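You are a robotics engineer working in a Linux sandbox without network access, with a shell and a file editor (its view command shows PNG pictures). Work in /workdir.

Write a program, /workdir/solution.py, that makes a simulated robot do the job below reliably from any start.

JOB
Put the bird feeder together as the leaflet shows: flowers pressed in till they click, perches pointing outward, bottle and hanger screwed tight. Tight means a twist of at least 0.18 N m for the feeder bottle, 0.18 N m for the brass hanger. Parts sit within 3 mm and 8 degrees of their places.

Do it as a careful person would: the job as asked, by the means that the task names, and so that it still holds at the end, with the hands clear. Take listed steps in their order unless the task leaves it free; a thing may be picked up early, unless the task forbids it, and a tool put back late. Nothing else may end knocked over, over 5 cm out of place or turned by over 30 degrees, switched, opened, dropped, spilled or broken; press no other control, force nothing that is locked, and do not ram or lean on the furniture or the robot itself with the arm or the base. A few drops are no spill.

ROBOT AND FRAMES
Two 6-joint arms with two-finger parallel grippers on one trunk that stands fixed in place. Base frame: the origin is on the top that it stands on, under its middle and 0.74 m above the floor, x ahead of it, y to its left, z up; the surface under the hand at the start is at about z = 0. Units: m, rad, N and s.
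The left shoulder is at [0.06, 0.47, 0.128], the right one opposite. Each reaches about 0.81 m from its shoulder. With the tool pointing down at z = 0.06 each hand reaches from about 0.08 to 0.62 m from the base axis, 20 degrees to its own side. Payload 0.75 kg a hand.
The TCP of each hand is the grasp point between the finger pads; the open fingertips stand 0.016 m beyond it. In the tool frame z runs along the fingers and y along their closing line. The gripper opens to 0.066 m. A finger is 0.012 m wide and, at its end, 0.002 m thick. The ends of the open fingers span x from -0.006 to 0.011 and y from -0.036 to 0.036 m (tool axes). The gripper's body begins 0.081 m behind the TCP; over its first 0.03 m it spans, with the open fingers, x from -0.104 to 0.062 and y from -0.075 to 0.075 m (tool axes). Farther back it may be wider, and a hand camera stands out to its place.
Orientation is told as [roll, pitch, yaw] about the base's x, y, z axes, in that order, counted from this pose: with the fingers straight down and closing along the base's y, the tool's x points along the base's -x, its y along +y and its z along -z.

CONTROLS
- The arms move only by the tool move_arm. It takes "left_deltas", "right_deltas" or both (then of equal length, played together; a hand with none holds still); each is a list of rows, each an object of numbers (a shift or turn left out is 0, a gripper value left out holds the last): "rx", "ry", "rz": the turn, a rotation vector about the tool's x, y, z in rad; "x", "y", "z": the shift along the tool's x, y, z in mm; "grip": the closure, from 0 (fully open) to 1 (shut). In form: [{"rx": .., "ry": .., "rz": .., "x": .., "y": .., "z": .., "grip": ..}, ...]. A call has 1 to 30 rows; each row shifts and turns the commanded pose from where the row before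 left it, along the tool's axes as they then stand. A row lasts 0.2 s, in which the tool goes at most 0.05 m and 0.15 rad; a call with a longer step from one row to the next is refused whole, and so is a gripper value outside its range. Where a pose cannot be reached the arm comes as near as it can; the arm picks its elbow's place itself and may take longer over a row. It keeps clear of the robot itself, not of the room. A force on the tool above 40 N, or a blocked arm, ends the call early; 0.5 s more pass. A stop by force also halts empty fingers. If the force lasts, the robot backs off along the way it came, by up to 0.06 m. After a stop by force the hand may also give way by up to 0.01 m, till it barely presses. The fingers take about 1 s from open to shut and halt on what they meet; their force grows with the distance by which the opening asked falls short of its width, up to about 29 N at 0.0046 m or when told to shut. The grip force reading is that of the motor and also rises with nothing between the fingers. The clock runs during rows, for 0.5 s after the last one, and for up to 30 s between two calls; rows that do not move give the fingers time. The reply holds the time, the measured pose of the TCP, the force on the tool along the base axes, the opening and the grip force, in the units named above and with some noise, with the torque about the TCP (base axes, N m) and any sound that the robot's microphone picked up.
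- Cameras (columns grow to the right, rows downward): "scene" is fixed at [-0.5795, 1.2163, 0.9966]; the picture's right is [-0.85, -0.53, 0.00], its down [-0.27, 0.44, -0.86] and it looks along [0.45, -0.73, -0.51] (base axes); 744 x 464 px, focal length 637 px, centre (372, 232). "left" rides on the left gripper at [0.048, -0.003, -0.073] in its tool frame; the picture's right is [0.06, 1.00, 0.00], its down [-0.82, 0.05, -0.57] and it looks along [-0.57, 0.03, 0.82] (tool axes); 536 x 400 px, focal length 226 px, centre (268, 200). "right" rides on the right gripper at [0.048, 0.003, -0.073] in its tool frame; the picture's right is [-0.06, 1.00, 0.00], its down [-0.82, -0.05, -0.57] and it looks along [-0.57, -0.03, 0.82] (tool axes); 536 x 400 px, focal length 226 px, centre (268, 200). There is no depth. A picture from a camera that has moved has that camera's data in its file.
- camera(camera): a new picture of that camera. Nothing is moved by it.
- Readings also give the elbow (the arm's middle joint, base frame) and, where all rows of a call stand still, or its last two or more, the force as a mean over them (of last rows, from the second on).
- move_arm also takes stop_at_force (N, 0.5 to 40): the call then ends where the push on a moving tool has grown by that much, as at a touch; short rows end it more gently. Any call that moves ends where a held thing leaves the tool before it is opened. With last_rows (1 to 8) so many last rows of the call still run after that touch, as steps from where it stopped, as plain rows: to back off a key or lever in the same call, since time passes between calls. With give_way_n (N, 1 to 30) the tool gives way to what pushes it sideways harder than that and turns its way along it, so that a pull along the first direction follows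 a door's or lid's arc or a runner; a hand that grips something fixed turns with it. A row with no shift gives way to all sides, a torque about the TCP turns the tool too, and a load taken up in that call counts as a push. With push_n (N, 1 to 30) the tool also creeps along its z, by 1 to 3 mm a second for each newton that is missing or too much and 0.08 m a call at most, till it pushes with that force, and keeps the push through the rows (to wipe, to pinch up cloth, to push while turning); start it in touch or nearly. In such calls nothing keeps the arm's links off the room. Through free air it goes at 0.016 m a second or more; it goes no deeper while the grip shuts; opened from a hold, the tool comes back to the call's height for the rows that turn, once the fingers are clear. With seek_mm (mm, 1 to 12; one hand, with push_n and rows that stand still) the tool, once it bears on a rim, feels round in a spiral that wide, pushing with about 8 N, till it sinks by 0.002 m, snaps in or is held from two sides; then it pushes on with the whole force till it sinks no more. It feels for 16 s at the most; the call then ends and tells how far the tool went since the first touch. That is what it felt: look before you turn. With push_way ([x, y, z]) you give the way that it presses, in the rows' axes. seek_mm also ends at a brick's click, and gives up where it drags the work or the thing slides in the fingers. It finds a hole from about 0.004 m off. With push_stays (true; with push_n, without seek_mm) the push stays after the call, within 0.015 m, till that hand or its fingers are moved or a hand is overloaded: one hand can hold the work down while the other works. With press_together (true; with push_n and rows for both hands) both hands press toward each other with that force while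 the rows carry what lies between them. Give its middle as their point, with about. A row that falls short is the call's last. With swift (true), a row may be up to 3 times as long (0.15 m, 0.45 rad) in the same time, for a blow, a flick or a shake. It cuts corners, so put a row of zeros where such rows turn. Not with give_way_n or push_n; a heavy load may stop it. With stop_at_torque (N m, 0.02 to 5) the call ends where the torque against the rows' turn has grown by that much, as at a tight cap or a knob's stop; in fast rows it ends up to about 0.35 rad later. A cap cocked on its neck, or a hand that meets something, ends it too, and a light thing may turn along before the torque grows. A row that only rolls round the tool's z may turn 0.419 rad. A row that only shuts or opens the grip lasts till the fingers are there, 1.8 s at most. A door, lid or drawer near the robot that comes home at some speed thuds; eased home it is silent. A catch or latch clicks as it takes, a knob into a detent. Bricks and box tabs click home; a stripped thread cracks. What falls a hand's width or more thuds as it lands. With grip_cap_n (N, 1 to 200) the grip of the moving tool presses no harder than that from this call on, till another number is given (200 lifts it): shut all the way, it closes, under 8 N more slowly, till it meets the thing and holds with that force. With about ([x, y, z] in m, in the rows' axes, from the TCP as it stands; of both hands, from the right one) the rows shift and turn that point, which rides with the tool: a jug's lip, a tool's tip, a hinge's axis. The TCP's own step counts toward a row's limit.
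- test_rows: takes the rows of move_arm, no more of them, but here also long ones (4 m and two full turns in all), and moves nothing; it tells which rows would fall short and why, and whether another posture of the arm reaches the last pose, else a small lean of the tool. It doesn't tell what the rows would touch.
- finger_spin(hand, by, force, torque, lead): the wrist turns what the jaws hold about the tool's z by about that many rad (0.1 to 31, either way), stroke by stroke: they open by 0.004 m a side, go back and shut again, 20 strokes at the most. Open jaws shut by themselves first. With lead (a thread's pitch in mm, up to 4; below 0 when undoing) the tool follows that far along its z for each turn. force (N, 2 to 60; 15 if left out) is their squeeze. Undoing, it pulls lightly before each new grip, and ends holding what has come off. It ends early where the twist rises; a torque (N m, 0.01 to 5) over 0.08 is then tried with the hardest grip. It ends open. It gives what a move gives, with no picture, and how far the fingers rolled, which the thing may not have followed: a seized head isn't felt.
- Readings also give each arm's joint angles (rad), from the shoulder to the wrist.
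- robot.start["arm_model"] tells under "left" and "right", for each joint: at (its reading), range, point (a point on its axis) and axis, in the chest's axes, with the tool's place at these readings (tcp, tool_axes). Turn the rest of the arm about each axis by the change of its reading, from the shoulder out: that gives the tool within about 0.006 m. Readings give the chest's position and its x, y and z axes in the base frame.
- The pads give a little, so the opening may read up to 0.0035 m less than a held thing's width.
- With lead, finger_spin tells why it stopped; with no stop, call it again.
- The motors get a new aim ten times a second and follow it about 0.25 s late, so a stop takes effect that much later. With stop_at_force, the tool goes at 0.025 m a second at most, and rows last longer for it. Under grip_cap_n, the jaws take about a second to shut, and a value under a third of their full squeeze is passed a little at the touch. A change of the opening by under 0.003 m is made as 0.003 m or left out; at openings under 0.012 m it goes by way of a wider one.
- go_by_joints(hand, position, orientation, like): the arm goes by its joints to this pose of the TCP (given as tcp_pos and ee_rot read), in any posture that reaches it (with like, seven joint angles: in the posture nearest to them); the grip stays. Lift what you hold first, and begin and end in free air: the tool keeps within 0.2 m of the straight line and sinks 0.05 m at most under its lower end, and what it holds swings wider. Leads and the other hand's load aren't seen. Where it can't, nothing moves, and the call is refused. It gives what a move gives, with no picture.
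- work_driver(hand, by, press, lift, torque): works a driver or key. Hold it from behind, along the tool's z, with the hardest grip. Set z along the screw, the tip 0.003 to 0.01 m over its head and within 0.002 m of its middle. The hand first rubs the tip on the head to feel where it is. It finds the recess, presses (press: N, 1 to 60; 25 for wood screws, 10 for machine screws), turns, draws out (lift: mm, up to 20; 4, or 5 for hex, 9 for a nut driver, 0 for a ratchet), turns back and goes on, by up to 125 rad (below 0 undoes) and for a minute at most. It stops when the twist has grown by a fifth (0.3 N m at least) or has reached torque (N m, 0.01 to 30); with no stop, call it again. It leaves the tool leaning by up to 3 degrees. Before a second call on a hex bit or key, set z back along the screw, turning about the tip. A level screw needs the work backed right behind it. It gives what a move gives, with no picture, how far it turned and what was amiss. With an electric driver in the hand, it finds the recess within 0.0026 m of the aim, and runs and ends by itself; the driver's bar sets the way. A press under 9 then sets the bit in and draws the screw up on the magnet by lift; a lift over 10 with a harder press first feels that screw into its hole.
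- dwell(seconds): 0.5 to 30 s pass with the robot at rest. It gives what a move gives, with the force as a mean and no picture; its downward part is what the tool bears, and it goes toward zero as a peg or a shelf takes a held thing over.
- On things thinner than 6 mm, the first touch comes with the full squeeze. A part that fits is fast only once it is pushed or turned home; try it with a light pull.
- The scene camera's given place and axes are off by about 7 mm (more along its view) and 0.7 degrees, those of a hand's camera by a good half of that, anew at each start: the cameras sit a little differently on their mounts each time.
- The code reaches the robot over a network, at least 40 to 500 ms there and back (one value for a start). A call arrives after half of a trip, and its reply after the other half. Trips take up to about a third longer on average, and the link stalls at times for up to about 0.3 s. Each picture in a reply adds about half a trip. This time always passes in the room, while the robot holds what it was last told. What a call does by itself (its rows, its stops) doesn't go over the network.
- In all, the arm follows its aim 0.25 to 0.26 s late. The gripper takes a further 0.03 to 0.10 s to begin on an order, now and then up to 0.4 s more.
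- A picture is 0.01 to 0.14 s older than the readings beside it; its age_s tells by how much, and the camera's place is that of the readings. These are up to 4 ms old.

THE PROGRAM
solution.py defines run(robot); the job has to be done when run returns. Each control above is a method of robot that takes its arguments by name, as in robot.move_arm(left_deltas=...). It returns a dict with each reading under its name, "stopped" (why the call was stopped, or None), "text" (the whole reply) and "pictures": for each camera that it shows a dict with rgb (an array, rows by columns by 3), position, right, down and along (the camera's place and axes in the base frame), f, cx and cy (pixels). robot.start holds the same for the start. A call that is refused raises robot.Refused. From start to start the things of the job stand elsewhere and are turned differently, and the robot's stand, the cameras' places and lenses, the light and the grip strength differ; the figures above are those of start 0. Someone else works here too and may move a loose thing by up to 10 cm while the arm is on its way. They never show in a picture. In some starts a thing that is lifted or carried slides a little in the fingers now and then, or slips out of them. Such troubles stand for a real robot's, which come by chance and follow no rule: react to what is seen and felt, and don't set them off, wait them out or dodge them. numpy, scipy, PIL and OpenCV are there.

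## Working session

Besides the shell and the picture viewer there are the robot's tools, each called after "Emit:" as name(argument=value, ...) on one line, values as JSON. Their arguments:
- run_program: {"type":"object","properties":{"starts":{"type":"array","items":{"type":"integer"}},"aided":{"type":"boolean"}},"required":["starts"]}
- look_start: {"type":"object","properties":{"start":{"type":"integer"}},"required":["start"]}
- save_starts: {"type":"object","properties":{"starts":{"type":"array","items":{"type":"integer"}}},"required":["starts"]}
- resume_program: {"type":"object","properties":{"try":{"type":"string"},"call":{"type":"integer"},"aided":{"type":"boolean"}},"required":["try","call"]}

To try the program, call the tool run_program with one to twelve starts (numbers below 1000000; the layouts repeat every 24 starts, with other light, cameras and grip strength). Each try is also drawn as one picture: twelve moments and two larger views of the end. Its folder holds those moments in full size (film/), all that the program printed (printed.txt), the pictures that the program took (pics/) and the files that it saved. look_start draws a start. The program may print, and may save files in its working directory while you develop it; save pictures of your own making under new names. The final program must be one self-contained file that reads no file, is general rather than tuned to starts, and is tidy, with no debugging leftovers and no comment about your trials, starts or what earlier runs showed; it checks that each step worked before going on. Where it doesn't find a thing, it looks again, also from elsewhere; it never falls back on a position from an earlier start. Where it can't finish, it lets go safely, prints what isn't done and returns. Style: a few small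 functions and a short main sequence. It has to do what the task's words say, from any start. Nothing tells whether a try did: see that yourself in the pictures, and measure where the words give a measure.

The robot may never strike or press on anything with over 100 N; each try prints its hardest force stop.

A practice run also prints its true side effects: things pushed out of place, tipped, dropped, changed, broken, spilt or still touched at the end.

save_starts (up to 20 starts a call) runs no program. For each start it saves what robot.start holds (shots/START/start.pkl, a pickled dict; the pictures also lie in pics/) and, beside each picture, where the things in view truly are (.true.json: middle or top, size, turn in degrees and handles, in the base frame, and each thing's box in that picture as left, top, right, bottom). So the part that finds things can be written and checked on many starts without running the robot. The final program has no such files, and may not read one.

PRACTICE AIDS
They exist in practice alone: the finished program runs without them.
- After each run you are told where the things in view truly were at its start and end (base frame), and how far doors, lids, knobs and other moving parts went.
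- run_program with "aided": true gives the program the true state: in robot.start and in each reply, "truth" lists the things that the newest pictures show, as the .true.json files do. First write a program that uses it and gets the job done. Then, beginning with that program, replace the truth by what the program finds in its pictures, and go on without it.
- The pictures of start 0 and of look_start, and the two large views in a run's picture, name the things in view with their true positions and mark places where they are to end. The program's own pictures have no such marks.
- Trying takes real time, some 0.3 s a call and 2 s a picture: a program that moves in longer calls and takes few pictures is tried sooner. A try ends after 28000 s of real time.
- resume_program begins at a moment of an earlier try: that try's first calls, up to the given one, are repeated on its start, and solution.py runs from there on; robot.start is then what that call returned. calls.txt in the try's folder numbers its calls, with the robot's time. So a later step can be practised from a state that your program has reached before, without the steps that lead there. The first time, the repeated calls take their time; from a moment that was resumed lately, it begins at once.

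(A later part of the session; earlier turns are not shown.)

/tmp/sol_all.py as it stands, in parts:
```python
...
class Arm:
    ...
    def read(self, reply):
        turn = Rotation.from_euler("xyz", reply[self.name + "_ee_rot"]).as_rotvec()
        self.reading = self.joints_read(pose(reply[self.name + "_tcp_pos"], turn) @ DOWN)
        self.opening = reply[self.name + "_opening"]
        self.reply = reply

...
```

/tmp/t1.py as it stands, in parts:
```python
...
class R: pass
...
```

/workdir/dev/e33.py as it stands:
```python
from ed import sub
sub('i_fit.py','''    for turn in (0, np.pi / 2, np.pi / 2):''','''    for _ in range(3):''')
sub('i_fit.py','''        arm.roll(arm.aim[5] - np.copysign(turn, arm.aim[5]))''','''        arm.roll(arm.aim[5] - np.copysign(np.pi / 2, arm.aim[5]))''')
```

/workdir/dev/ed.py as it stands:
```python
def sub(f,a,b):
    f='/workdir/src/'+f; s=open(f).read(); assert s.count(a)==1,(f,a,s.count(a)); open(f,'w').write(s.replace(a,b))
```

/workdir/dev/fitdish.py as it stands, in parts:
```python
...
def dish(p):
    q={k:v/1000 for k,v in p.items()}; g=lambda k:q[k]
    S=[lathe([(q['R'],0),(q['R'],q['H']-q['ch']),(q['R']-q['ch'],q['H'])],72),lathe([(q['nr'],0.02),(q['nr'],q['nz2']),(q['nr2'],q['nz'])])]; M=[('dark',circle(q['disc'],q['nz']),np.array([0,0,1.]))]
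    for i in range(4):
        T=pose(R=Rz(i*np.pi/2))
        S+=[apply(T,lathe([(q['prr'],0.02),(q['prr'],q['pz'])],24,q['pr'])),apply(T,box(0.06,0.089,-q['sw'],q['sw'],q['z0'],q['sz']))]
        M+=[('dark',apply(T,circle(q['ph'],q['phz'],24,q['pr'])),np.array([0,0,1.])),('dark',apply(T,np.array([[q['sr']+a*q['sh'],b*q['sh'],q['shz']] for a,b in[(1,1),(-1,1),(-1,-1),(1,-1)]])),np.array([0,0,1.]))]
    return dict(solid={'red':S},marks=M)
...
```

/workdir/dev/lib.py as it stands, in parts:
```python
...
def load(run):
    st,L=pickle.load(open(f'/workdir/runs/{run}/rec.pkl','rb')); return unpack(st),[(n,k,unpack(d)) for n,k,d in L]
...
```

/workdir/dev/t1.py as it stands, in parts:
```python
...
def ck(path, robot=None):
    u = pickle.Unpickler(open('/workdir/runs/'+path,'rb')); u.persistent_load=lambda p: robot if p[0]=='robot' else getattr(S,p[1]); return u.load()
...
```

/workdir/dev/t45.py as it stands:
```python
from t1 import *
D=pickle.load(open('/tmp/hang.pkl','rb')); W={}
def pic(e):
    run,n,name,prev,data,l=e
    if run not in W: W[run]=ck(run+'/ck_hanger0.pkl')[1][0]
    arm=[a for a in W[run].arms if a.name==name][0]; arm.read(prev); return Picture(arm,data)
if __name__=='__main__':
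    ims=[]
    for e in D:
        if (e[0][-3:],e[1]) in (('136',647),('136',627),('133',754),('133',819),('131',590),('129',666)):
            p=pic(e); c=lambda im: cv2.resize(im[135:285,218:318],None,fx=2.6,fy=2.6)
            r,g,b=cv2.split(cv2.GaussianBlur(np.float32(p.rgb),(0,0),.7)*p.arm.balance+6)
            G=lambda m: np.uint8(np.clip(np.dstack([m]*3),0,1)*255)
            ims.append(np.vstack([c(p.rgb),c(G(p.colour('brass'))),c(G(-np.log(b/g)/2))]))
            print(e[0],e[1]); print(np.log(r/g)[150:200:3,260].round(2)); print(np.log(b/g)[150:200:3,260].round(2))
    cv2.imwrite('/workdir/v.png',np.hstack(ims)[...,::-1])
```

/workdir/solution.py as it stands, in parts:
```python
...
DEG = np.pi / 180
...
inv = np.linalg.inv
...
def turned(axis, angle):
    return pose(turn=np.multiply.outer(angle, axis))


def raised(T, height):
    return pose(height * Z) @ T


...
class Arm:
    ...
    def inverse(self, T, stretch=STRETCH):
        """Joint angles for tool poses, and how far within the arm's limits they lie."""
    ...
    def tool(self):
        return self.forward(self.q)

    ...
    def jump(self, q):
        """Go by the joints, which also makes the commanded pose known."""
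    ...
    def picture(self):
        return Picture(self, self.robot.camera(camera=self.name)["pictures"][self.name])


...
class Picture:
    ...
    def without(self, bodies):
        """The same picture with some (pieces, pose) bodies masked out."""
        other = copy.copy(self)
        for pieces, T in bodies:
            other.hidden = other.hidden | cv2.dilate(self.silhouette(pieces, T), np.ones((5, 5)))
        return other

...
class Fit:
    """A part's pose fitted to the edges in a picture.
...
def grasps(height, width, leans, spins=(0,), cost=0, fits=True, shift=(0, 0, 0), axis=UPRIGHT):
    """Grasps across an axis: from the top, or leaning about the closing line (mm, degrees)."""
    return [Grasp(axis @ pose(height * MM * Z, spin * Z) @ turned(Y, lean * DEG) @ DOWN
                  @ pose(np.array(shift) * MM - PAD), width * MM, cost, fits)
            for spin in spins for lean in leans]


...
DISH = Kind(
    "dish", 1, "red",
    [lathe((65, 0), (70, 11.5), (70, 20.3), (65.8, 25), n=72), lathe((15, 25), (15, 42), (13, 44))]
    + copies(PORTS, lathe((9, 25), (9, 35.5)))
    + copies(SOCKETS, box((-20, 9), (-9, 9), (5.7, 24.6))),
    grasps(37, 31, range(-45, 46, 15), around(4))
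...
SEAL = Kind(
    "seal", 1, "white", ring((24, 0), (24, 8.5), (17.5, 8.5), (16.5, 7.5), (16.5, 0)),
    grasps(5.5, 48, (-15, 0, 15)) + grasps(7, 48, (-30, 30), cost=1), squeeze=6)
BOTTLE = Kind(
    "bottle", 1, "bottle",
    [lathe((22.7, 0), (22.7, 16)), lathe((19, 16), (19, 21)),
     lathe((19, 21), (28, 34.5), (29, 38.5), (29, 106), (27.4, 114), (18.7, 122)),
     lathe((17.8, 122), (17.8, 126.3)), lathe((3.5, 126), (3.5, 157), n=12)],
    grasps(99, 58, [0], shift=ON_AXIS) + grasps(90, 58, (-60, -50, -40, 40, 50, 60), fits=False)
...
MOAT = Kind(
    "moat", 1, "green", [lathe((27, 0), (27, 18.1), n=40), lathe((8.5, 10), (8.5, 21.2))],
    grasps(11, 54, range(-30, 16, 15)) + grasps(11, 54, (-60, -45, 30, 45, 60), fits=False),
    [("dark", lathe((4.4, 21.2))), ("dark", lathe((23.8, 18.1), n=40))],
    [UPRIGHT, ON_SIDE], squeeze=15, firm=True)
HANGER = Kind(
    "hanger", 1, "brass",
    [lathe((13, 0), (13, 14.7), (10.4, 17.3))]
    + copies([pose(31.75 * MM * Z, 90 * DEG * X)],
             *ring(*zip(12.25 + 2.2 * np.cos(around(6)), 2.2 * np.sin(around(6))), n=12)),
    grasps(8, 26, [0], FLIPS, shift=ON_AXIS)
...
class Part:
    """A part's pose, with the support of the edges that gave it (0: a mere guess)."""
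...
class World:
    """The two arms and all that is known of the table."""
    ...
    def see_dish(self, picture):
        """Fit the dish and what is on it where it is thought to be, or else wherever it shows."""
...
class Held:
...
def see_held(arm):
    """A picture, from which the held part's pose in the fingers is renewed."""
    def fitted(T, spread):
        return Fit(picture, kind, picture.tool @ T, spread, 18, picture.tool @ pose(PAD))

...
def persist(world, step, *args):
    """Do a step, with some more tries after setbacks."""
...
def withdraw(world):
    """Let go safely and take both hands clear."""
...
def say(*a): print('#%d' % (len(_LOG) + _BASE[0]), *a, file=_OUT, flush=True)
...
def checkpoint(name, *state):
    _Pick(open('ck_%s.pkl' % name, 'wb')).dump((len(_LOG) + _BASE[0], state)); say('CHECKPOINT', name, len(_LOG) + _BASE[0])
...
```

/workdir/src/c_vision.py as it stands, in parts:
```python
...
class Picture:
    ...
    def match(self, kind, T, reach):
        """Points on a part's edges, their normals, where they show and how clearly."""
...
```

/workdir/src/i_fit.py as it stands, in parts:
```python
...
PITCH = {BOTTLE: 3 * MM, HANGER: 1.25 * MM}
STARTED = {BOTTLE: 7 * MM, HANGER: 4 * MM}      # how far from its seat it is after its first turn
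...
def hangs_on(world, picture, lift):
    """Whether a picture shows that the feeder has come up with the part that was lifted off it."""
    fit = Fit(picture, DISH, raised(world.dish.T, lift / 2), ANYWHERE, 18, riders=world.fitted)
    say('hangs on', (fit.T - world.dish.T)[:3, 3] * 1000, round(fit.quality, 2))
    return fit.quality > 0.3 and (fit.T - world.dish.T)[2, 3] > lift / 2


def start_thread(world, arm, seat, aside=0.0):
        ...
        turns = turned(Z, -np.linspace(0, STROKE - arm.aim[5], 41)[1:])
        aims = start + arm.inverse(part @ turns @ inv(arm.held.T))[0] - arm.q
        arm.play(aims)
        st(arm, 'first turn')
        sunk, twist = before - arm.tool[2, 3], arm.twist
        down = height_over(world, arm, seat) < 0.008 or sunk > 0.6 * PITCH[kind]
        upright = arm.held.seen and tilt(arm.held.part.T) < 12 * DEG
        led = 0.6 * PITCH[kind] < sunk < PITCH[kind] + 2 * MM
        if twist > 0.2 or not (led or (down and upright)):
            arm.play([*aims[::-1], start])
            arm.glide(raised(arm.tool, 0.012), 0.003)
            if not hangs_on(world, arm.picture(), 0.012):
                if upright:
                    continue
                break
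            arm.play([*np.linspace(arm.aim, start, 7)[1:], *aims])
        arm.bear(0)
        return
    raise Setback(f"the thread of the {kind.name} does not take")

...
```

```bash
cd /workdir/dev; python - <<'EOF'
from ed import sub
sub('i_fit.py','''    fit = Fit(picture, DISH, raised(world.dish.T, lift / 2)''','''    picture = picture.without([part.body for part in world.loose])
    fit = Fit(picture, DISH, raised(world.dish.T, lift / 2)''')
sub('i_fit.py','hangs_on(world, arm.picture(), 0.012)','hangs_on(world, see_held(arm), 0.012)')
EOF
cat > t51.py <<'EOF'
from t45 import *
S.say=lambda *a: out.append(a[1][2].round(1)) or out.append(a[2])
for e in D[::3]:
    p=pic(e); w=W[e[0]]; w.loose=[Part(HANGER,p.tool@inv(HANGER.grasps[0].T)@turned(Z,22.5*DEG))]; d=w.see_dish(p)
    if not d: continue
    out=[]; T=d.T
    for dz in (0,-.012):
        w.dish.T=raised(T,dz); out.append(hangs_on(w,p,.012))
    w.dish.T=T
    print(e[0][-3:],e[1],*out)
EOF
python t51.py
cat > phang.py <<'EOF'
_forced = []
def FORCE(world, kind):
    if kind is HANGER and not _forced and int(world.robot.start['left_tcp_pos'][0] * 1e4) % 3 == 0:
        _forced.append(1); say('FORCED UNDO'); return True
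def probe(robot):
    world = World(robot)
    for arm in world.arms:
        arm.jump(arm.inverse(arm.home)[0])
    persist(world, survey); persist(world, position_dish)
    for kind in (SEAL, BOTTLE, MOAT, HANGER):
        checkpoint(kind.name + '0', world)
        persist(world, mount, kind)
        if kind in PITCH:
            persist(world, screw_tight, kind, world.fitted[-1][1][2, 3] - STARTED[kind])
    withdraw(world)
EOF
cd ..; ./mk.sh dev/phang.py; sed -i 's/if twist > 0.2 or not (led/if FORCE(world, kind) or twist > 0.2 or not (led/' solution.py; grep -n "FORCE" solution.py; for r in 032_start133 032_start136 032_start141 031_start120 031_start121 031_start131 032_start138 032_start143; do python -c "
import pickle;print('$r',int(pickle.load(open('runs/$r/rec.pkl','rb'))[0]['left_tcp_pos'][0]*1e4)%3)"; done
```

```text
100 646 0.0 0.81 False 12.0 0.77 True
101 670 0.2 0.65 False 12.1 0.65 True
104 630 0.1 0.75 False 12.1 0.74 True
105 625 -0.0 0.59 False 11.9 0.58 True
107 588 0.1 0.79 False 12.1 0.73 True
t96 682 0.1 0.61 False 12.1 0.6 True
t97 678 0.0 0.8 False 12.0 0.76 True
t98 773 0.1 0.61 False 12.0 0.6 True
108 674 0.0 0.79 False 12.0 0.71 True
108 711 0.0 0.79 False 12.0 0.72 True
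109 716 -0.0 0.6 False 11.9 0.58 True
111 588 0.1 0.81 False 12.1 0.77 True
112 642 0.1 0.63 False 12.1 0.63 True
116 670 -0.0 0.78 False 12.0 0.73 True
117 1002 0.3 0.64 False 12.3 0.63 True
119 672 0.0 0.84 False 12.0 0.78 True
120 602 0.0 0.66 False 12.0 0.65 True
122 587 0.0 0.8 False 12.0 0.77 True
123 653 -0.2 0.58 False 11.8 0.57 True
125 1289 0.0 0.81 False 12.0 0.78 True
126 583 -0.0 0.62 False 11.9 0.61 True
128 597 0.1 0.78 False 12.1 0.75 True
130 635 0.1 0.76 False 12.1 0.72 True
131 605 0.3 0.61 False 12.2 0.61 True
131 783 0.3 0.61 False 12.3 0.61 True
133 697 0.0 0.82 False 12.0 0.77 True
133 742 0.1 0.83 False 12.0 0.8 True
134 610 0.0 0.83 False 12.0 0.76 True
135 573 0.1 0.82 False 12.1 0.76 True
136 647 -0.1 0.61 False 11.8 0.61 True
137 657 0.2 0.65 False 12.1 0.64 True
139 666 0.0 0.77 False 12.0 0.7 True
140 609 -0.2 0.56 False 11.7 0.56 True
142 613 0.0 0.83 False 12.0 0.79 True
143 642 -0.0 0.82 False 12.0 0.77 True
1672:        if FORCE(world, kind) or twist > 0.2 or not (led or (down and upright)):
2043:def FORCE(world, kind):
2045:        _forced.append(1); say('FORCED UNDO'); return True
032_start133 2
032_start136 0
032_start141 0
031_start120 2
031_start121 0
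031_start131 1
032_start138 1
032_start143 2
```

Emit:
run_program(starts=[133,136,141,120,121,131])

```text
start 133: the program ran to its end; ended at 782 s after 443 calls; force stops 0; side effects: none; picture: runs/033_start133/film.png
truly, at the start (base frame, m): feeder dish middle [0.328, -0.096, 0.022], turned 64.0 degrees; black perch middle [0.15, -0.136, 0.008], turned -67.0 degrees; black perch middle [0.529, -0.294, 0.008], turned 41.0 degrees; black perch middle [0.201, -0.472, 0.008], turned -116.0 degrees; black perch middle [0.159, -0.333, 0.008], turned -169.0 degrees; white seal middle [0.375, 0.317, 0.005], turned 149.0 degrees; green ant moat middle [0.108, 0.075, 0.011], turned -135.0 degrees; yellow flower middle [0.213, 0.136, 0.013], turned -137.0 degrees; yellow flower middle [0.117, 0.29, 0.013], turned -146.0 degrees; yellow flower middle [0.263, 0.192, 0.013], turned -175.0 degrees; yellow flower middle [0.497, -0.167, 0.013], turned 91.0 degrees; feeder bottle middle [0.552, 0.185, 0.029], turned 5.0 degrees; brass hanger middle [0.403, -0.46, 0.009], turned -73.0 degrees; perch holder middle [0.33, -0.335, 0.009], turned -90.0 degrees; flower holder middle [0.355, 0.122, 0.008], turned -97.0 degrees
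truly, at the end (base frame, m): feeder dish middle [0.25, -0.036, 0.022], turned 30.0 degrees; black perch middle [0.15, -0.136, 0.008], turned -67.0 degrees; black perch middle [0.529, -0.294, 0.008], turned 41.0 degrees; black perch middle [0.201, -0.472, 0.008], turned -116.0 degrees; black perch middle [0.159, -0.333, 0.008], turned -169.0 degrees; white seal middle [0.25, -0.036, 0.028], turned -177.0 degrees; green ant moat middle [0.249, -0.036, 0.169], turned 103.0 degrees; yellow flower middle [0.497, -0.167, 0.013], turned 91.0 degrees; feeder bottle middle [0.25, -0.036, 0.111], turned 138.0 degrees; brass hanger middle [0.25, -0.036, 0.203], turned 44.0 degrees; perch holder middle [0.33, -0.335, 0.009], turned -90.0 degrees
Seal 1 of 1 is on.
Bottle 1 of 1 is on.
The bottle is tight, at a twist of 0.65 N m.
Moat 1 of 1 is on.
Hanger 1 of 1 is on.
The hanger is tight, at a twist of 0.30 N m.
calls 443 pics 67 t 782.3 cpu 70 MB 234

start 136: the program ran to its end; ended at 850 s after 468 calls; force stops 0; side effects: none; picture: runs/033_start136/film.png
truly, at the start (base frame, m): feeder dish middle [0.482, 0.116, 0.022], turned -112.0 degrees; black perch middle [0.166, 0.016, 0.008], turned -5.0 degrees; black perch middle [0.563, -0.165, 0.008], turned -6.0 degrees; black perch middle [0.387, -0.489, 0.008], turned -4.0 degrees; black perch middle [0.195, -0.079, 0.008], turned 67.0 degrees; white seal middle [0.142, 0.09, 0.005], turned 136.0 degrees; green ant moat middle [0.189, 0.425, 0.011], turned 76.0 degrees; yellow flower middle [0.407, -0.1, 0.013], turned -83.0 degrees; yellow flower middle [0.266, 0.394, 0.013], turned -158.0 degrees; yellow flower middle [0.484, 0.366, 0.013], turned -143.0 degrees; yellow flower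 middle [0.259, 0.036, 0.013], turned 40.0 degrees; feeder bottle middle [0.401, 0.459, 0.029], turned 6.0 degrees; brass hanger middle [0.287, -0.407, 0.009], turned 6.0 degrees; flower holder middle [0.28, 0.21, 0.008], turned -90.0 degrees; perch holder middle [0.33, -0.235, 0.009], turned -90.0 degrees; leaflet middle [0.726, -0.037, 0.133], turned -90.0 degrees
truly, at the end (base frame, m): feeder dish middle [0.245, -0.021, 0.022], turned -168.0 degrees; black perch middle [0.1, -0.122, 0.008], turned -126.0 degrees; black perch middle [0.563, -0.165, 0.008], turned -6.0 degrees; black perch middle [0.387, -0.489, 0.008], turned -4.0 degrees; black perch middle [0.172, -0.184, 0.008], turned -83.0 degrees; white seal middle [0.245, -0.022, 0.028], turned -18.0 degrees; green ant moat middle [0.246, -0.022, 0.169], turned -138.0 degrees; yellow flower middle [0.407, -0.1, 0.013], turned -83.0 degrees; yellow flower middle [0.266, 0.394, 0.013], turned -158.0 degrees; yellow flower middle [0.354, 0.11, 0.013], turned 56.0 degrees; feeder bottle middle [0.245, -0.021, 0.111], turned -40.0 degrees; brass hanger middle [0.245, -0.021, 0.203], turned -123.0 degrees; perch holder middle [0.33, -0.235, 0.009], turned -90.0 degrees; flower holder middle [0.28, 0.21, 0.008], turned -90.0 degrees
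Seal 1 of 1 is on.
Bottle 1 of 1 is on.
The bottle is tight, at a twist of 0.57 N m.
Moat 1 of 1 is on.
Hanger 1 of 1 is on.
The hanger is tight, at a twist of 0.27 N m.
calls 468 pics 77 t 849.7 cpu 81 MB 233

start 141: the program ran to its end; ended at 1007 s after 516 calls; force stops 0; side effects: none; picture: runs/033_start141/film.png
truly, at the start (base frame, m): feeder dish middle [0.402, -0.002, 0.022], turned -98.0 degrees; black perch middle [0.477, -0.339, 0.008], turned 5.0 degrees; black perch middle [0.084, -0.081, 0.008], turned 132.0 degrees; black perch middle [0.313, -0.452, 0.008], turned -88.0 degrees; black perch middle [0.458, -0.21, 0.008], turned 151.0 degrees; white seal middle [0.411, 0.157, 0.005], turned -120.0 degrees; green ant moat middle [0.316, 0.33, 0.011], turned 130.0 degrees; yellow flower middle [0.231, 0.038, 0.013], turned 69.0 degrees; yellow flower middle [0.182, 0.11, 0.013], turned 67.0 degrees; yellow flower middle [0.171, 0.283, 0.013], turned 31.0 degrees; yellow flower middle [0.428, 0.291, 0.013], turned -115.0 degrees; feeder bottle middle [0.23, 0.457, 0.029], turned 92.0 degrees; brass hanger middle [0.142, -0.288, 0.009], turned 29.0 degrees; flower holder middle [0.28, 0.21, 0.008], turned -90.0 degrees; perch holder middle [0.33, -0.235, 0.009], turned -90.0 degrees; leaflet middle [0.666, 0.075, 0.133], turned -79.0 degrees
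truly, at the end (base frame, m): feeder dish middle [0.236, -0.048, 0.022], turned -141.0 degrees; black perch middle [0.477, -0.339, 0.008], turned 5.0 degrees; black perch middle [0.084, -0.081, 0.008], turned 132.0 degrees; black perch middle [0.313, -0.452, 0.008], turned -88.0 degrees; black perch middle [0.458, -0.21, 0.008], turned 151.0 degrees; white seal middle [0.237, -0.048, 0.028], turned 115.0 degrees; green ant moat middle [0.236, -0.048, 0.169], turned -144.0 degrees; yellow flower middle [0.116, 0.099, 0.013], turned 70.0 degrees; yellow flower middle [0.182, 0.11, 0.013], turned 67.0 degrees; yellow flower middle [0.171, 0.283, 0.013], turned 31.0 degrees; yellow flower middle [0.428, 0.291, 0.013], turned -115.0 degrees; feeder bottle middle [0.236, -0.048, 0.111], turned -100.0 degrees; brass hanger middle [0.236, -0.048, 0.203], turned -127.0 degrees; perch holder middle [0.33, -0.235, 0.009], turned -90.0 degrees; flower holder middle [0.28, 0.21, 0.008], turned -90.0 degrees
Setback: the dish slipped out of the fingers
Seal 1 of 1 is on.
Bottle 1 of 1 is on.
The bottle is tight, at a twist of 0.46 N m.
Moat 1 of 1 is on.
Hanger 1 of 1 is on.
The hanger is tight, at a twist of 0.27 N m.
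calls 516 pics 77 t 1007.2 cpu 76 MB 238

start 120: the program ran to its end; ended at 844 s after 477 calls; force stops 0; side effects: none; picture: runs/033_start120/film.png
truly, at the start (base frame, m): feeder dish middle [0.391, -0.032, 0.022], turned 87.0 degrees; black perch middle [0.173, -0.101, 0.008], turned -60.0 degrees; black perch middle [0.284, -0.468, 0.008], turned -101.0 degrees; black perch middle [0.074, -0.261, 0.008], turned 134.0 degrees; black perch middle [0.497, -0.359, 0.008], turned -51.0 degrees; white seal middle [0.378, 0.235, 0.005], turned -176.0 degrees; green ant moat middle [0.401, 0.117, 0.011], turned 24.0 degrees; yellow flower middle [0.218, 0.056, 0.013], turned 154.0 degrees; yellow flower middle [0.251, -0.002, 0.013], turned 140.0 degrees; yellow flower middle [0.324, 0.301, 0.013], turned 66.0 degrees; yellow flower middle [0.263, 0.15, 0.013], turned -31.0 degrees; feeder bottle middle [0.41, 0.36, 0.029], turned 89.0 degrees; brass hanger middle [0.494, -0.239, 0.009], turned -93.0 degrees; perch holder middle [0.33, -0.235, 0.009], turned -90.0 degrees; flower holder middle [0.207, 0.198, 0.008], turned -68.0 degrees; leaflet middle [0.698, 0.086, 0.133], turned -77.0 degrees
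truly, at the end (base frame, m): feeder dish middle [0.228, -0.014, 0.022], turned -77.0 degrees; black perch middle [0.284, -0.468, 0.008], turned -101.0 degrees; white seal middle [0.227, -0.015, 0.028], turned -87.0 degrees; green ant moat middle [0.228, -0.015, 0.169], turned 156.0 degrees; yellow flower middle [0.117, 0.111, 0.013], turned 154.0 degrees; yellow flower middle [0.329, 0.128, 0.013], turned 6.0 degrees; yellow flower middle [0.324, 0.301, 0.013], turned 66.0 degrees; yellow flower middle [0.263, 0.15, 0.013], turned -31.0 degrees; feeder bottle middle [0.228, -0.014, 0.111], turned -136.0 degrees; brass hanger middle [0.228, -0.014, 0.203], turned -118.0 degrees; perch holder middle [0.33, -0.235, 0.009], turned -90.0 degrees; flower holder middle [0.207, 0.198, 0.008], turned -68.0 degrees
Seal 1 of 1 is on.
Bottle 1 of 1 is on.
The bottle is tight, at a twist of 0.56 N m.
Moat 1 of 1 is on.
Hanger 1 of 1 is on.
The hanger is tight, at a twist of 0.26 N m.
calls 477 pics 85 t 843.8 cpu 87 MB 241

start 121: the program ran to its end; ended at 1039 s after 500 calls; force stops 0; side effects: none; picture: runs/033_start121/film.png
truly, at the start (base frame, m): feeder dish middle [0.365, 0.001, 0.022], turned -76.0 degrees; black perch middle [0.392, -0.51, 0.008], turned -162.0 degrees; black perch middle [0.393, -0.36, 0.008], turned -83.0 degrees; black perch middle [0.477, -0.228, 0.008], turned -57.0 degrees; black perch middle [0.497, -0.317, 0.008], turned -106.0 degrees; white seal middle [0.384, 0.366, 0.005], turned 18.0 degrees; green ant moat middle [0.178, 0.328, 0.011], turned 19.0 degrees; yellow flower middle [0.195, 0.043, 0.013], turned -156.0 degrees; yellow flower middle [0.183, 0.1, 0.013], turned -51.0 degrees; yellow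 flower middle [0.149, -0.024, 0.013], turned 24.0 degrees; yellow flower middle [0.357, 0.156, 0.013], turned -129.0 degrees; feeder bottle middle [0.472, 0.25, 0.029], turned 142.0 degrees; brass hanger middle [0.221, -0.4, 0.009], turned -49.0 degrees; perch holder middle [0.33, -0.235, 0.009], turned -90.0 degrees; flower holder middle [0.28, 0.21, 0.008], turned -90.0 degrees; leaflet middle [0.715, 0.035, 0.133], turned -89.0 degrees
truly, at the end (base frame, m): feeder dish middle [0.246, -0.025, 0.022], turned -168.0 degrees; black perch middle [0.392, -0.51, 0.008], turned -162.0 degrees; black perch middle [0.393, -0.36, 0.008], turned -83.0 degrees; black perch middle [0.477, -0.228, 0.008], turned -57.0 degrees; white seal middle [0.245, -0.025, 0.028], turned 108.0 degrees; green ant moat middle [0.245, -0.024, 0.169], turned -165.0 degrees; yellow flower middle [0.115, 0.083, 0.013], turned -156.0 degrees; yellow flower middle [0.183, 0.1, 0.013], turned -51.0 degrees; yellow flower middle [0.097, -0.095, 0.013], turned 0.0 degrees; yellow flower middle [0.357, 0.156, 0.013], turned -129.0 degrees; feeder bottle middle [0.246, -0.025, 0.111], turned 114.0 degrees; brass hanger middle [0.246, -0.025, 0.203], turned 11.0 degrees; perch holder middle [0.33, -0.235, 0.009], turned -90.0 degrees; flower holder middle [0.28, 0.21, 0.008], turned -90.0 degrees
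Seal 1 of 1 is on.
Bottle 1 of 1 is on.
The bottle is tight, at a twist of 0.50 N m.
Moat 1 of 1 is on.
Hanger 1 of 1 is on.
The hanger is tight, at a twist of 0.31 N m.
calls 500 pics 78 t 1038.9 cpu 83 MB 235

start 131: the program ran to its end; ended at 832 s after 421 calls; force stops 0; side effects: none; picture: runs/033_start131/film.png
truly, at the start (base frame, m): feeder dish middle [0.405, 0.062, 0.022], turned -5.0 degrees; black perch middle [0.162, -0.283, 0.008], turned -91.0 degrees; black perch middle [0.17, -0.375, 0.008], turned -154.0 degrees; black perch middle [0.462, -0.147, 0.008], turned -103.0 degrees; black perch middle [0.314, -0.278, 0.008], turned 0.0 degrees; white seal middle [0.407, 0.574, 0.005], turned 107.0 degrees; green ant moat middle [0.201, 0.52, 0.011], turned 178.0 degrees; yellow flower middle [0.405, 0.48, 0.013], turned -173.0 degrees; yellow flower middle [0.278, 0.408, 0.013], turned 138.0 degrees; yellow flower middle [0.484, 0.334, 0.013], turned -77.0 degrees; yellow flower middle [0.119, 0.336, 0.013], turned 75.0 degrees; feeder bottle middle [0.488, 0.25, 0.029], turned 173.0 degrees; brass hanger middle [0.157, -0.201, 0.009], turned -45.0 degrees; perch holder middle [0.33, -0.135, 0.009], turned -90.0 degrees; flower holder middle [0.28, 0.31, 0.008], turned -90.0 degrees; leaflet middle [0.72, 0.128, 0.133], turned -97.0 degrees
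truly, at the end (base frame, m): feeder dish middle [0.203, 0.047, 0.022], turned 105.0 degrees; black perch middle [0.162, -0.283, 0.008], turned -91.0 degrees; black perch middle [0.17, -0.375, 0.008], turned -154.0 degrees; black perch middle [0.462, -0.147, 0.008], turned -103.0 degrees; black perch middle [0.314, -0.278, 0.008], turned 0.0 degrees; green ant moat middle [0.203, 0.047, 0.169], turned -146.0 degrees; yellow flower middle [0.405, 0.48, 0.013], turned -173.0 degrees; yellow flower middle [0.278, 0.408, 0.013], turned 138.0 degrees; yellow flower middle [0.484, 0.334, 0.013], turned -77.0 degrees; yellow flower middle [0.119, 0.336, 0.013], turned 75.0 degrees; feeder bottle middle [0.203, 0.047, 0.111], turned -10.0 degrees; brass hanger middle [0.203, 0.047, 0.203], turned -127.0 degrees; flower holder middle [0.28, 0.31, 0.008], turned -90.0 degrees; perch holder middle [0.33, -0.135, 0.009], turned -90.0 degrees
Seal 1 of 1 is on.
Bottle 1 of 1 is on.
The bottle is tight, at a twist of 0.56 N m.
Moat 1 of 1 is on.
Hanger 1 of 1 is on.
The hanger is tight, at a twist of 0.36 N m.
calls 421 pics 68 t 832.2 cpu 69 MB 233
```

```bash
cd /workdir; for r in runs/033_*; do echo == $r; sed -n '/CHECKPOINT hanger0/,$p' $r/out.txt | grep -v TEXT | grep -E "pick|held|borne h|first|over|hangs|FORCED|regripped|SETBACK|STOP" | cut -c1-150; sed -n '/CHECKPOINT hanger0/,$p' $r/out.txt | grep stroke | tail -12 | awk '{for(i=1;i<=NF;i++){if($i=="q5")q=$(i+1); if($i=="twist")t=$(i+1); if($i=="open")o=$(i+1)}; printf "%s:%s(%s) ",q,t,o*1000}'; echo; done
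```

```text
== runs/033_start120
#324 pick hanger right miss [-0.47  0.29  0.43] q 0.76 open 0.025 27.0
#327 held hanger [ 0.72 -0.49 -0.3 ] [0.   0.18 0.32] q 0.6 106 106 open 0.025
#341 pick hanger right miss [-0.08  1.04 -0.35] q 0.64 open 0.0234 27.3
#345 held hanger [-0.18 -0.4  -0.29] [ 0.02 -0.09 -0.09] q 0.68 66 66 open 0.0234
#355 borne height 3.5301197293058637
#357 first turn [229.99 -11.32 202.24] q5 2.79 F [-0.4, -1.3, 9.0] twist 0.082 open 0.0233 26.9 brace [1.3, 1.0, -0.2]
#358 held hanger [-0.07 -0.16 -0.63] [-0.09 -0.12 -0.84] q 0.71 71 71 open 0.0233
#358 over [-0.43 -0.17  3.09] [ 0.   -0.23 40.37]
#368 regripped [229.99 -10.92 204.12] q5 -2.719 F [7.1, 20.7, 10.8] twist -0.059 open 0.0242 27.0 brace [0.4, 0.2, -0.3]
#393 regripped [229.67 -12.51 204.57] q5 -2.222 F [0.2, 0.4, -0.5] twist 0.006 open 0.0242 26.8 brace [0.1, -1.1, 0.0]
#416 regripped [229.38 -12.41 202.97] q5 -2.205 F [-1.3, -2.7, -0.8] twist -0.021 open 0.0242 26.9 brace [-0.5, 0.3, -0.1]
#440 regripped [223.21 -13.71 201.85] q5 -2.198 F [0.4, 3.3, 0.1] twist 0.003 open 0.0242 26.9 brace [-0.1, -0.3, 0.0]
#463 regripped [223.29 -15.3  201.85] q5 -2.21 F [-2.6, -9.1, -1.9] twist 0.012 open 0.0242 26.5 brace [-0.2, -0.5, 0.3]
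1.02:0.076(23.8) 1.312:0.037(23.5) 1.611:0.089(23.5) 1.897:0.061(23.5) 2.191:0.028(23.5) 2.489:0.122(23.5) -1.934:0.181(24.2) -1.907:0.224(24.2) -1.887:0.197(24.2) -1.85:0.218(24.2) -1.805:0.233(24.2) -1.751:0.29(24.2) 
== runs/033_start121
#316 pick hanger right miss [-0.55 -0.76 -1.54] q 0.68 open 0.0252 21.1
#319 held hanger [ 0.19 -0.04 -0.4 ] [ 0.04 -0.06  0.86] q 0.52 91 91 open 0.0252
#334 pick hanger right miss [ 0.61 -1.64 -0.99] q 0.57 open 0.0248 20.8
#338 held hanger [ 0.85 -0.51 -1.5 ] [-5.62  3.65  0.88] q 0.55 82 112 open 0.0248
#352 pick hanger right miss [-0.16 -1.85 -1.16] q 0.49 open 0.0236 20.5
#355 held hanger [ 0.6  -0.1  -2.27] [0.1  0.13 2.29] q 0.69 68 68 open 0.0236
#368 borne height 3.596200445620368
#370 first turn [249.54 -21.44 202.06] q5 2.793 F [3.7, 5.3, 15.7] twist 0.087 open 0.0236 21.4 brace [-0.2, 0.0, 0.5]
#371 held hanger [ 0.24  0.2  -0.86] [ 0.2   0.05 -0.17] q 0.69 70 70 open 0.0236
#371 over [-0.24  0.63  3.45] [ 0.03 -0.01 36.57]
#371 FORCED UNDO
#375 held hanger [ 0.12 -0.12 -0.59] [ 0.03 -0.02 -0.32] q 0.71 72 72 open 0.0236
#375 hangs on [-0.76 -1.76  7.13] 0.66
#393 regripped [247.71 -20.85 205.89] q5 -2.025 F [6.5, 14.5, 6.9] twist -0.049 open 0.0244 21.3 brace [0.5, 0.1, 0.1]
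#416 regripped [247.41 -21.36 206.25] q5 -2.205 F [-2.5, -4.8, 0.1] twist -0.052 open 0.0244 21.1 brace [-0.6, 1.2, 0.7]
#440 regripped [247.71 -21.16 204.45] q5 -2.214 F [-6.5, -15.7, -4.9] twist -0.036 open 0.0244 20.8 brace [-0.7, 0.0, -0.3]
#465 regripped [247.8  -20.55 203.97] q5 -2.214 F [-0.7, -3.1, -0.2] twist 0.02 open 0.0244 20.9 brace [0.2, 0.1, -0.4]
#488 regripped [246.97 -20.06 205.45] q5 -2.199 F [-7.6, -16.2, -4.2] twist -0.035 open 0.0244 21.3 brace [-1.1, 0.1, 0.1]
0.717:0.014(24.4) 1.01:0.044(24.4) 1.305:0.03(24.4) 1.603:0.041(24.4) 1.894:0.067(24.4) 2.19:0.033(24.4) 2.482:0.032(24.4) -1.924:0.052(24.4) -1.624:0.051(24.4) -1.34:0.059(24.4) -1.057:0.292(24.4) -1.039:0.334(24.4) 
== runs/033_start131
#268 pick hanger right miss [-0.67  0.87  0.31] q 0.67 open 0.0249 32.5
#272 held hanger [ 0.58 -0.6  -0.82] [-0.13  0.27  0.58] q 0.62 133 133 open 0.0249
#288 pick hanger left miss [-1.18  0.23 -0.85] q 0.57 open 0.0232 32.7
#292 held hanger [ 0.91 -0.12 -1.42] [0.1  0.14 0.63] q 0.54 69 69 open 0.0232
#302 borne height 2.958767065621565
#304 first turn [199.93  51.13 201.34] q5 2.792 F [-1.1, -0.6, 10.8] twist 0.055 open 0.0232 33.4 brace [1.0, -0.3, 0.1]
#305 held hanger [ 0.87  0.47 -1.36] [ 0.43  0.06 -0.33] q 0.71 94 94 open 0.0232
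#305 over [ 0.32 -1.43  2.86] [ 0.15  0.01 42.98]
#317 regripped [202.76  49.12 205.99] q5 -2.693 F [1.3, -6.8, 4.0] twist -0.036 open 0.0241 33.2 brace [0.9, 0.5, -0.5]
#343 regripped [202.55  48.92 204.39] q5 -2.215 F [-1.2, 3.5, 0.1] twist 0.01 open 0.0235 32.8 brace [0.1, 0.1, 0.8]
#366 regripped [202.37  49.34 204.66] q5 -2.205 F [-0.5, -1.9, 1.1] twist -0.067 open 0.0242 32.9 brace [0.5, 0.8, -0.6]
#389 regripped [202.93  48.54 203.02] q5 -2.2 F [-0.4, 0.9, 0.1] twist 0.001 open 0.0242 32.9 brace [0.4, 0.2, 0.5]
#413 regripped [203.51  48.25 201.1 ] q5 -2.215 F [-2.1, 4.6, -0.3] twist -0.021 open 0.0234 33.2 brace [-1.3, -0.7, 0.9]
-0.164:0.055(23.4) 0.136:0.031(23.4) 0.429:0.065(23.4) 0.727:0.08(23.4) 1.016:0.073(23.4) 1.312:0.039(23.4) 1.602:0.09(23.4) 1.898:0.074(23.4) 2.192:0.001(23.4) 2.482:0.047(23.4) -1.943:0.052(23.4) -1.659:0.361(23.4) 
== runs/033_start133
#264 pick hanger right miss [ 1.27 -0.27 -0.11] q 0.69 open 0.0252 22.7
#268 held hanger [-0.54  0.53 -1.79] [ 0.    0.03 -0.9 ] q 0.41 66 66 open 0.0252
#283 pick hanger right miss [-1.24 -0.47 -0.02] q 0.57 open 0.0234 23.7
#287 held hanger [ 0.69  0.94 -1.84] [ 0.22  0.   -0.43] q 0.61 82 82 open 0.0234
#295 borne height 8.360048394764563
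#298 held hanger [ 0.35 -0.02 -0.34] [ 0.07 -0.26  0.27] q 0.64 83 83 open 0.0234
#306 borne height 8.452107482183974
#309 held hanger [ 0.03 -0.07 -0.16] [ 0.05 -0.21 -0.18] q 0.65 83 83 open 0.0234
#320 borne height 3.9878642144943743
#322 first turn [258.08 -39.76 200.04] q5 2.79 F [6.7, 13.1, 19.3] twist 0.097 open 0.0234 22.7 brace [1.0, -0.7, 0.4]
#323 held hanger [ 0.2  -0.17 -0.93] [-0.08 -0.24  0.18] q 0.68 88 88 open 0.0234
#323 over [1.18 0.31 3.42] [-0.21 -0.37 39.4 ]
#334 regripped [256.45 -38.94 208.6 ] q5 -2.702 F [-5.8, -11.0, -2.1] twist -0.002 open 0.0243 23.3 brace [0.2, 0.2, 0.0]
#361 regripped [256.26 -39.01 204.59] q5 -2.206 F [3.2, 7.0, 3.2] twist -0.03 open 0.0243 23.3 brace [-0.4, 0.1, -0.3]
#384 regripped [255.93 -39.62 205.89] q5 -2.212 F [-0.6, -1.6, -0.2] twist 0.03 open 0.0243 22.9 brace [-0.3, 0.6, 0.3]
#409 regripped [255.75 -39.3  204.44] q5 -2.211 F [0.9, 1.9, 0.4] twist -0.08 open 0.0243 23.5 brace [-0.5, 0.7, -0.2]
#432 regripped [256.86 -38.1  201.11] q5 -2.214 F [4.9, 13.5, 7.3] twist -0.015 open 0.0243 23.1 brace [0.2, 0.1, -0.3]
0.724:0.067(24.3) 1.008:0.075(24.3) 1.303:0.043(24.3) 1.597:0.052(24.3) 1.896:0.037(24.3) 2.188:0.085(24.3) 2.486:0.111(24.3) -1.939:0.113(24.3) -1.65:0.168(24.6) -1.346:0.159(24) -1.057:0.173(22.8) -1.038:0.421(22.8) 
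== runs/033_start136
#311 pick hanger right miss [ 0.51 -1.38 -0.74] q 0.67 open 0.0251 24.3
#315 held hanger [ 0.47  0.05 -0.89] [-0.07  0.26  1.09] q 0.6 106 106 open 0.0251
#330 pick hanger right miss [0.56 1.72 0.35] q 0.62 open 0.0234 24.2
#335 held hanger [-0.75  0.27  0.2 ] [ 0.06 -0.21  0.1 ] q 0.66 74 74 open 0.0234
#344 borne height 4.663357732557522
#346 first turn [248.39 -19.28 202.52] q5 2.797 F [2.8, 4.9, 15.2] twist 0.097 open 0.0234 23.7 brace [-0.3, -0.3, -0.4]
#347 held hanger [-0.14 -0.35 -0.47] [-0.22 -0.05 -0.58] q 0.67 76 76 open 0.0234
#347 over [0.14 0.94 3.41] [ 0.37  0.7  41.57]
#347 FORCED UNDO
#351 held hanger [-0.1   0.36 -0.4 ] [ 0.04 -0.08  0.76] q 0.73 80 80 open 0.0234
#351 hangs on [-0.07 -1.03  6.42] 0.67
#363 regripped [247.94 -21.19 203.01] q5 -2.74 F [-4.0, -9.7, -3.3] twist -0.036 open 0.0235 24.3 brace [-0.2, 0.0, 0.4]
#387 regripped [247.55 -20.99 204.86] q5 -2.215 F [7.5, 16.2, 9.3] twist -0.016 open 0.0243 24.0 brace [-0.4, 0.3, -0.2]
#410 regripped [248.16 -21.28 205.68] q5 -2.215 F [2.9, 9.6, 6.2] twist -0.078 open 0.0243 24.4 brace [-0.3, -0.1, 0.3]
#435 regripped [248.05 -20.79 202.56] q5 -2.203 F [6.6, 16.5, 9.9] twist -0.073 open 0.0243 23.4 brace [-0.6, -0.1, -0.2]
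#458 regripped [248.23 -20.3  201.34] q5 -2.208 F [-1.6, -1.4, -0.1] twist -0.029 open 0.0243 24.2 brace [-0.2, 0.1, 0.5]
0.134:0.053(24.3) 0.424:0.041(24.3) 0.72:0.021(24.3) 1.011:0.041(24.3) 1.309:0.016(24.3) 1.604:0.039(24.3) 1.897:0.049(24.3) 2.189:0.039(24.3) 2.48:0.07(24.3) -1.933:0.145(24.3) -1.651:0.307(24.2) -1.635:0.237(23.8) 
== runs/033_start141
#307 pick hanger right miss [-0.33 -1.18 -1.14] q 0.69 open 0.0243 28.1
#310 held hanger [ 0.19 -0.62 -1.06] [-0.23  0.11  0.8 ] q 0.55 113 113 open 0.0243
#324 pick hanger right miss [-0.76  0.94 -1.  ] q 0.59 open 0.0236 28.4
#328 held hanger [ 0.11 -0.62 -1.05] [ 0.07 -0.13  0.38] q 0.64 74 74 open 0.0236
#335 borne height 8.56920241679726
#338 held hanger [-0.09  0.05  0.04] [ 0.18 -0.11 -0.3 ] q 0.62 74 74 open 0.0236
#349 borne height 3.466830393422965
#351 first turn [242.81 -21.7  202.72] q5 2.795 F [3.7, 10.3, 16.6] twist 0.094 open 0.0236 28.1 brace [-0.1, -0.3, 1.3]
#352 held hanger [ 0.19 -0.12 -0.87] [-0.11 -0.11 -0.48] q 0.65 76 76 open 0.0236
#352 over [-0.04 -0.63  3.39] [ 0.07 -0.23 45.05]
#352 FORCED UNDO
#356 held hanger [ 0.11  0.05 -0.62] [-0.04 -0.15  0.44] q 0.68 82 82 open 0.0232
#356 hangs on [0.18 0.13 0.49] 0.66
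#358 held hanger [ 0.11 -0.02 -0.17] [ 0.03 -0.18  0.01] q 0.66 79 79 open 0.0232
#365 borne height 9.058865136262362
#368 held hanger [-0.06  0.15 -0.1 ] [ 0.22 -0.17  0.24] q 0.68 81 81 open 0.0232
#375 borne height 8.534480958872132
#378 held hanger [ 0.26 -0.25 -1.26] [ 0.41 -4.13 -0.43] q 0.69 67 77 open 0.0232
#385 borne height 5.061078689571675
#387 first turn [242.52 -22.64 200.65] q5 2.767 F [6.0, 14.6, 19.7] twist 0.059 open 0.0232 28.2 brace [0.3, -0.1, -0.1]
#388 held hanger [-0.36 -0.17 -0.05] [-0.04 -0.24 -0.75] q 0.69 76 76 open 0.0232
#388 over [-0.24 -1.11  3.73] [-0.26 -0.33 46.44]
#402 regripped [243.8  -21.08 204.7 ] q5 -2.727 F [-2.4, -5.9, -1.2] twist 0.015 open 0.0243 28.0 brace [1.2, 0.1, 0.5]
#429 regripped [242.61 -22.48 204.43] q5 -2.205 F [-4.3, -9.6, -2.2] twist 0.022 open 0.0243 27.4 brace [0.4, -0.4, 1.2]
#453 regripped [242.51 -22.38 203.46] q5 -2.205 F [-4.7, -10.0, -2.6] twist 0.01 open 0.0243 28.1 brace [-0.5, -0.9, 0.4]
#479 regripped [243.01 -22.09 203.13] q5 -2.21 F [2.9, 7.0, 1.3] twist 0.043 open 0.0243 28.0 brace [-0.9, 0.6, -0.6]
#505 regripped [242.21 -23.3  200.86] q5 -2.222 F [0.3, 1.7, 0.2] twist 0.023 open 0.0243 27.6 brace [0.2, 0.1, -0.9]
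0.128:0.057(24.3) 0.421:0.025(24.3) 0.719:0.037(24.3) 1.013:0.032(24.3) 1.311:0.047(23.9) 1.602:0.025(23.9) 1.906:0.08(23.9) 2.188:0.068(23.9) 2.488:0.017(23.9) -1.942:0.103(23.6) -1.66:0.265(23.6) -1.641:0.274(23.6) 
```

```bash
cd /workdir/dev; cat > t52.py <<'EOF'
from t1 import *
import re
for s,h in ((133,44),(136,-123),(141,-127),(120,-118),(121,11),(131,-127)):
    run='033_start%d'%s; _,(w,)=ck(run+'/ck_hanger0.pkl'); st,R=pickle.load(open('/workdir/runs/'+run+'/rec.pkl','rb'))
    L=open('/workdir/runs/'+run+'/out.txt').read().split('CHECKPOINT hanger0')[1].split('\n')
    name=[l for l in L if 'pick hanger' in l][-1].split()[3]
    out=[]
    for l in L:
        if re.match(r'#\d+ (first turn|regripped|stroke)',l):
            n=int(l.split()[0][1:]); k=R[n-1][1]; name='left' if 'left_deltas' in k else 'right'
            arm=[a for a in w.arms if a.name==name][0]; arm.read(R[n-1][2]); y=np.degrees(np.arctan2(arm.tool[1,0],arm.tool[0,0]))
            out.append((l.split()[1],y,arm.opening*1000))
    print(s,'end: tool - hanger',round((out[-1][1]-h)%180,1),'mod 45',round((out[-1][1]-h)%45,1),'open',out[-1][2], 'at last regrip',[o for o in out if o[0]=='regripped'][-1][2])
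    print('   back rolls',[round((b[1]-a[1])%360,1) for a,b in zip(out,out[1:]) if b[0]=='regripped'])
EOF
python t52.py; grep -o '"name": "brass hanger"[^}]*' -r /workdir/shots/0/pics/*.true.json 2>/dev/null | head -2; python - <<'EOF'
import json,glob
for f in glob.glob('/workdir/shots/0/**/*.true.json',recursive=True)[:1]:
    print([x for x in json.load(open(f)) if 'hanger' in str(x)])
EOF
```

```text
133 end: tool - hanger 80.7 mod 45 35.7 open 22.8 at last regrip 24.299999999999997
   back rolls [np.float64(315.0), np.float64(268.7), np.float64(269.4), np.float64(269.2), np.float64(269.4)]
136 end: tool - hanger 105.6 mod 45 15.6 open 23.8 at last regrip 24.299999999999997
   back rolls [np.float64(317.3), np.float64(269.4), np.float64(269.0), np.float64(268.3), np.float64(268.5)]
141 end: tool - hanger 113.5 mod 45 23.5 open 23.599999999999998 at last regrip 24.299999999999997
   back rolls [np.float64(315.4), np.float64(269.0), np.float64(268.7), np.float64(268.8), np.float64(269.8)]
120 end: tool - hanger 108.4 mod 45 18.4 open 24.2 at last regrip 24.2
   back rolls [np.float64(315.6), np.float64(269.8), np.float64(268.8), np.float64(268.9), np.float64(269.3)]
121 end: tool - hanger 115.1 mod 45 25.1 open 24.400000000000002 at last regrip 24.400000000000002
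   back rolls [np.float64(276.2), np.float64(269.0), np.float64(269.5), np.float64(269.2), np.float64(268.4)]
131 end: tool - hanger 155.3 mod 45 20.3 open 23.400000000000002 at last regrip 23.400000000000002
   back rolls [np.float64(314.2), np.float64(269.5), np.float64(269.2), np.float64(268.6), np.float64(269.2)]
/workdir/shots/0/pics/000_left.true.json:"name": "brass hanger", "centre": [0.494, -0.238, 0.009], "size": [0.029, 0.026, 0.046], "yaw": -93.0, "tilt": 108, "foot_top_z": [-0.01, 0.029], "box": [10, 184, 26, 190]
/workdir/shots/0/pics/000_right.true.json:"name": "brass hanger", "centre": [0.494, -0.238, 0.009], "size": [0.029, 0.026, 0.046], "yaw": -93.0, "tilt": 108, "foot_top_z": [-0.01, 0.029], "box": [261, 187, 281, 219]
[]
```

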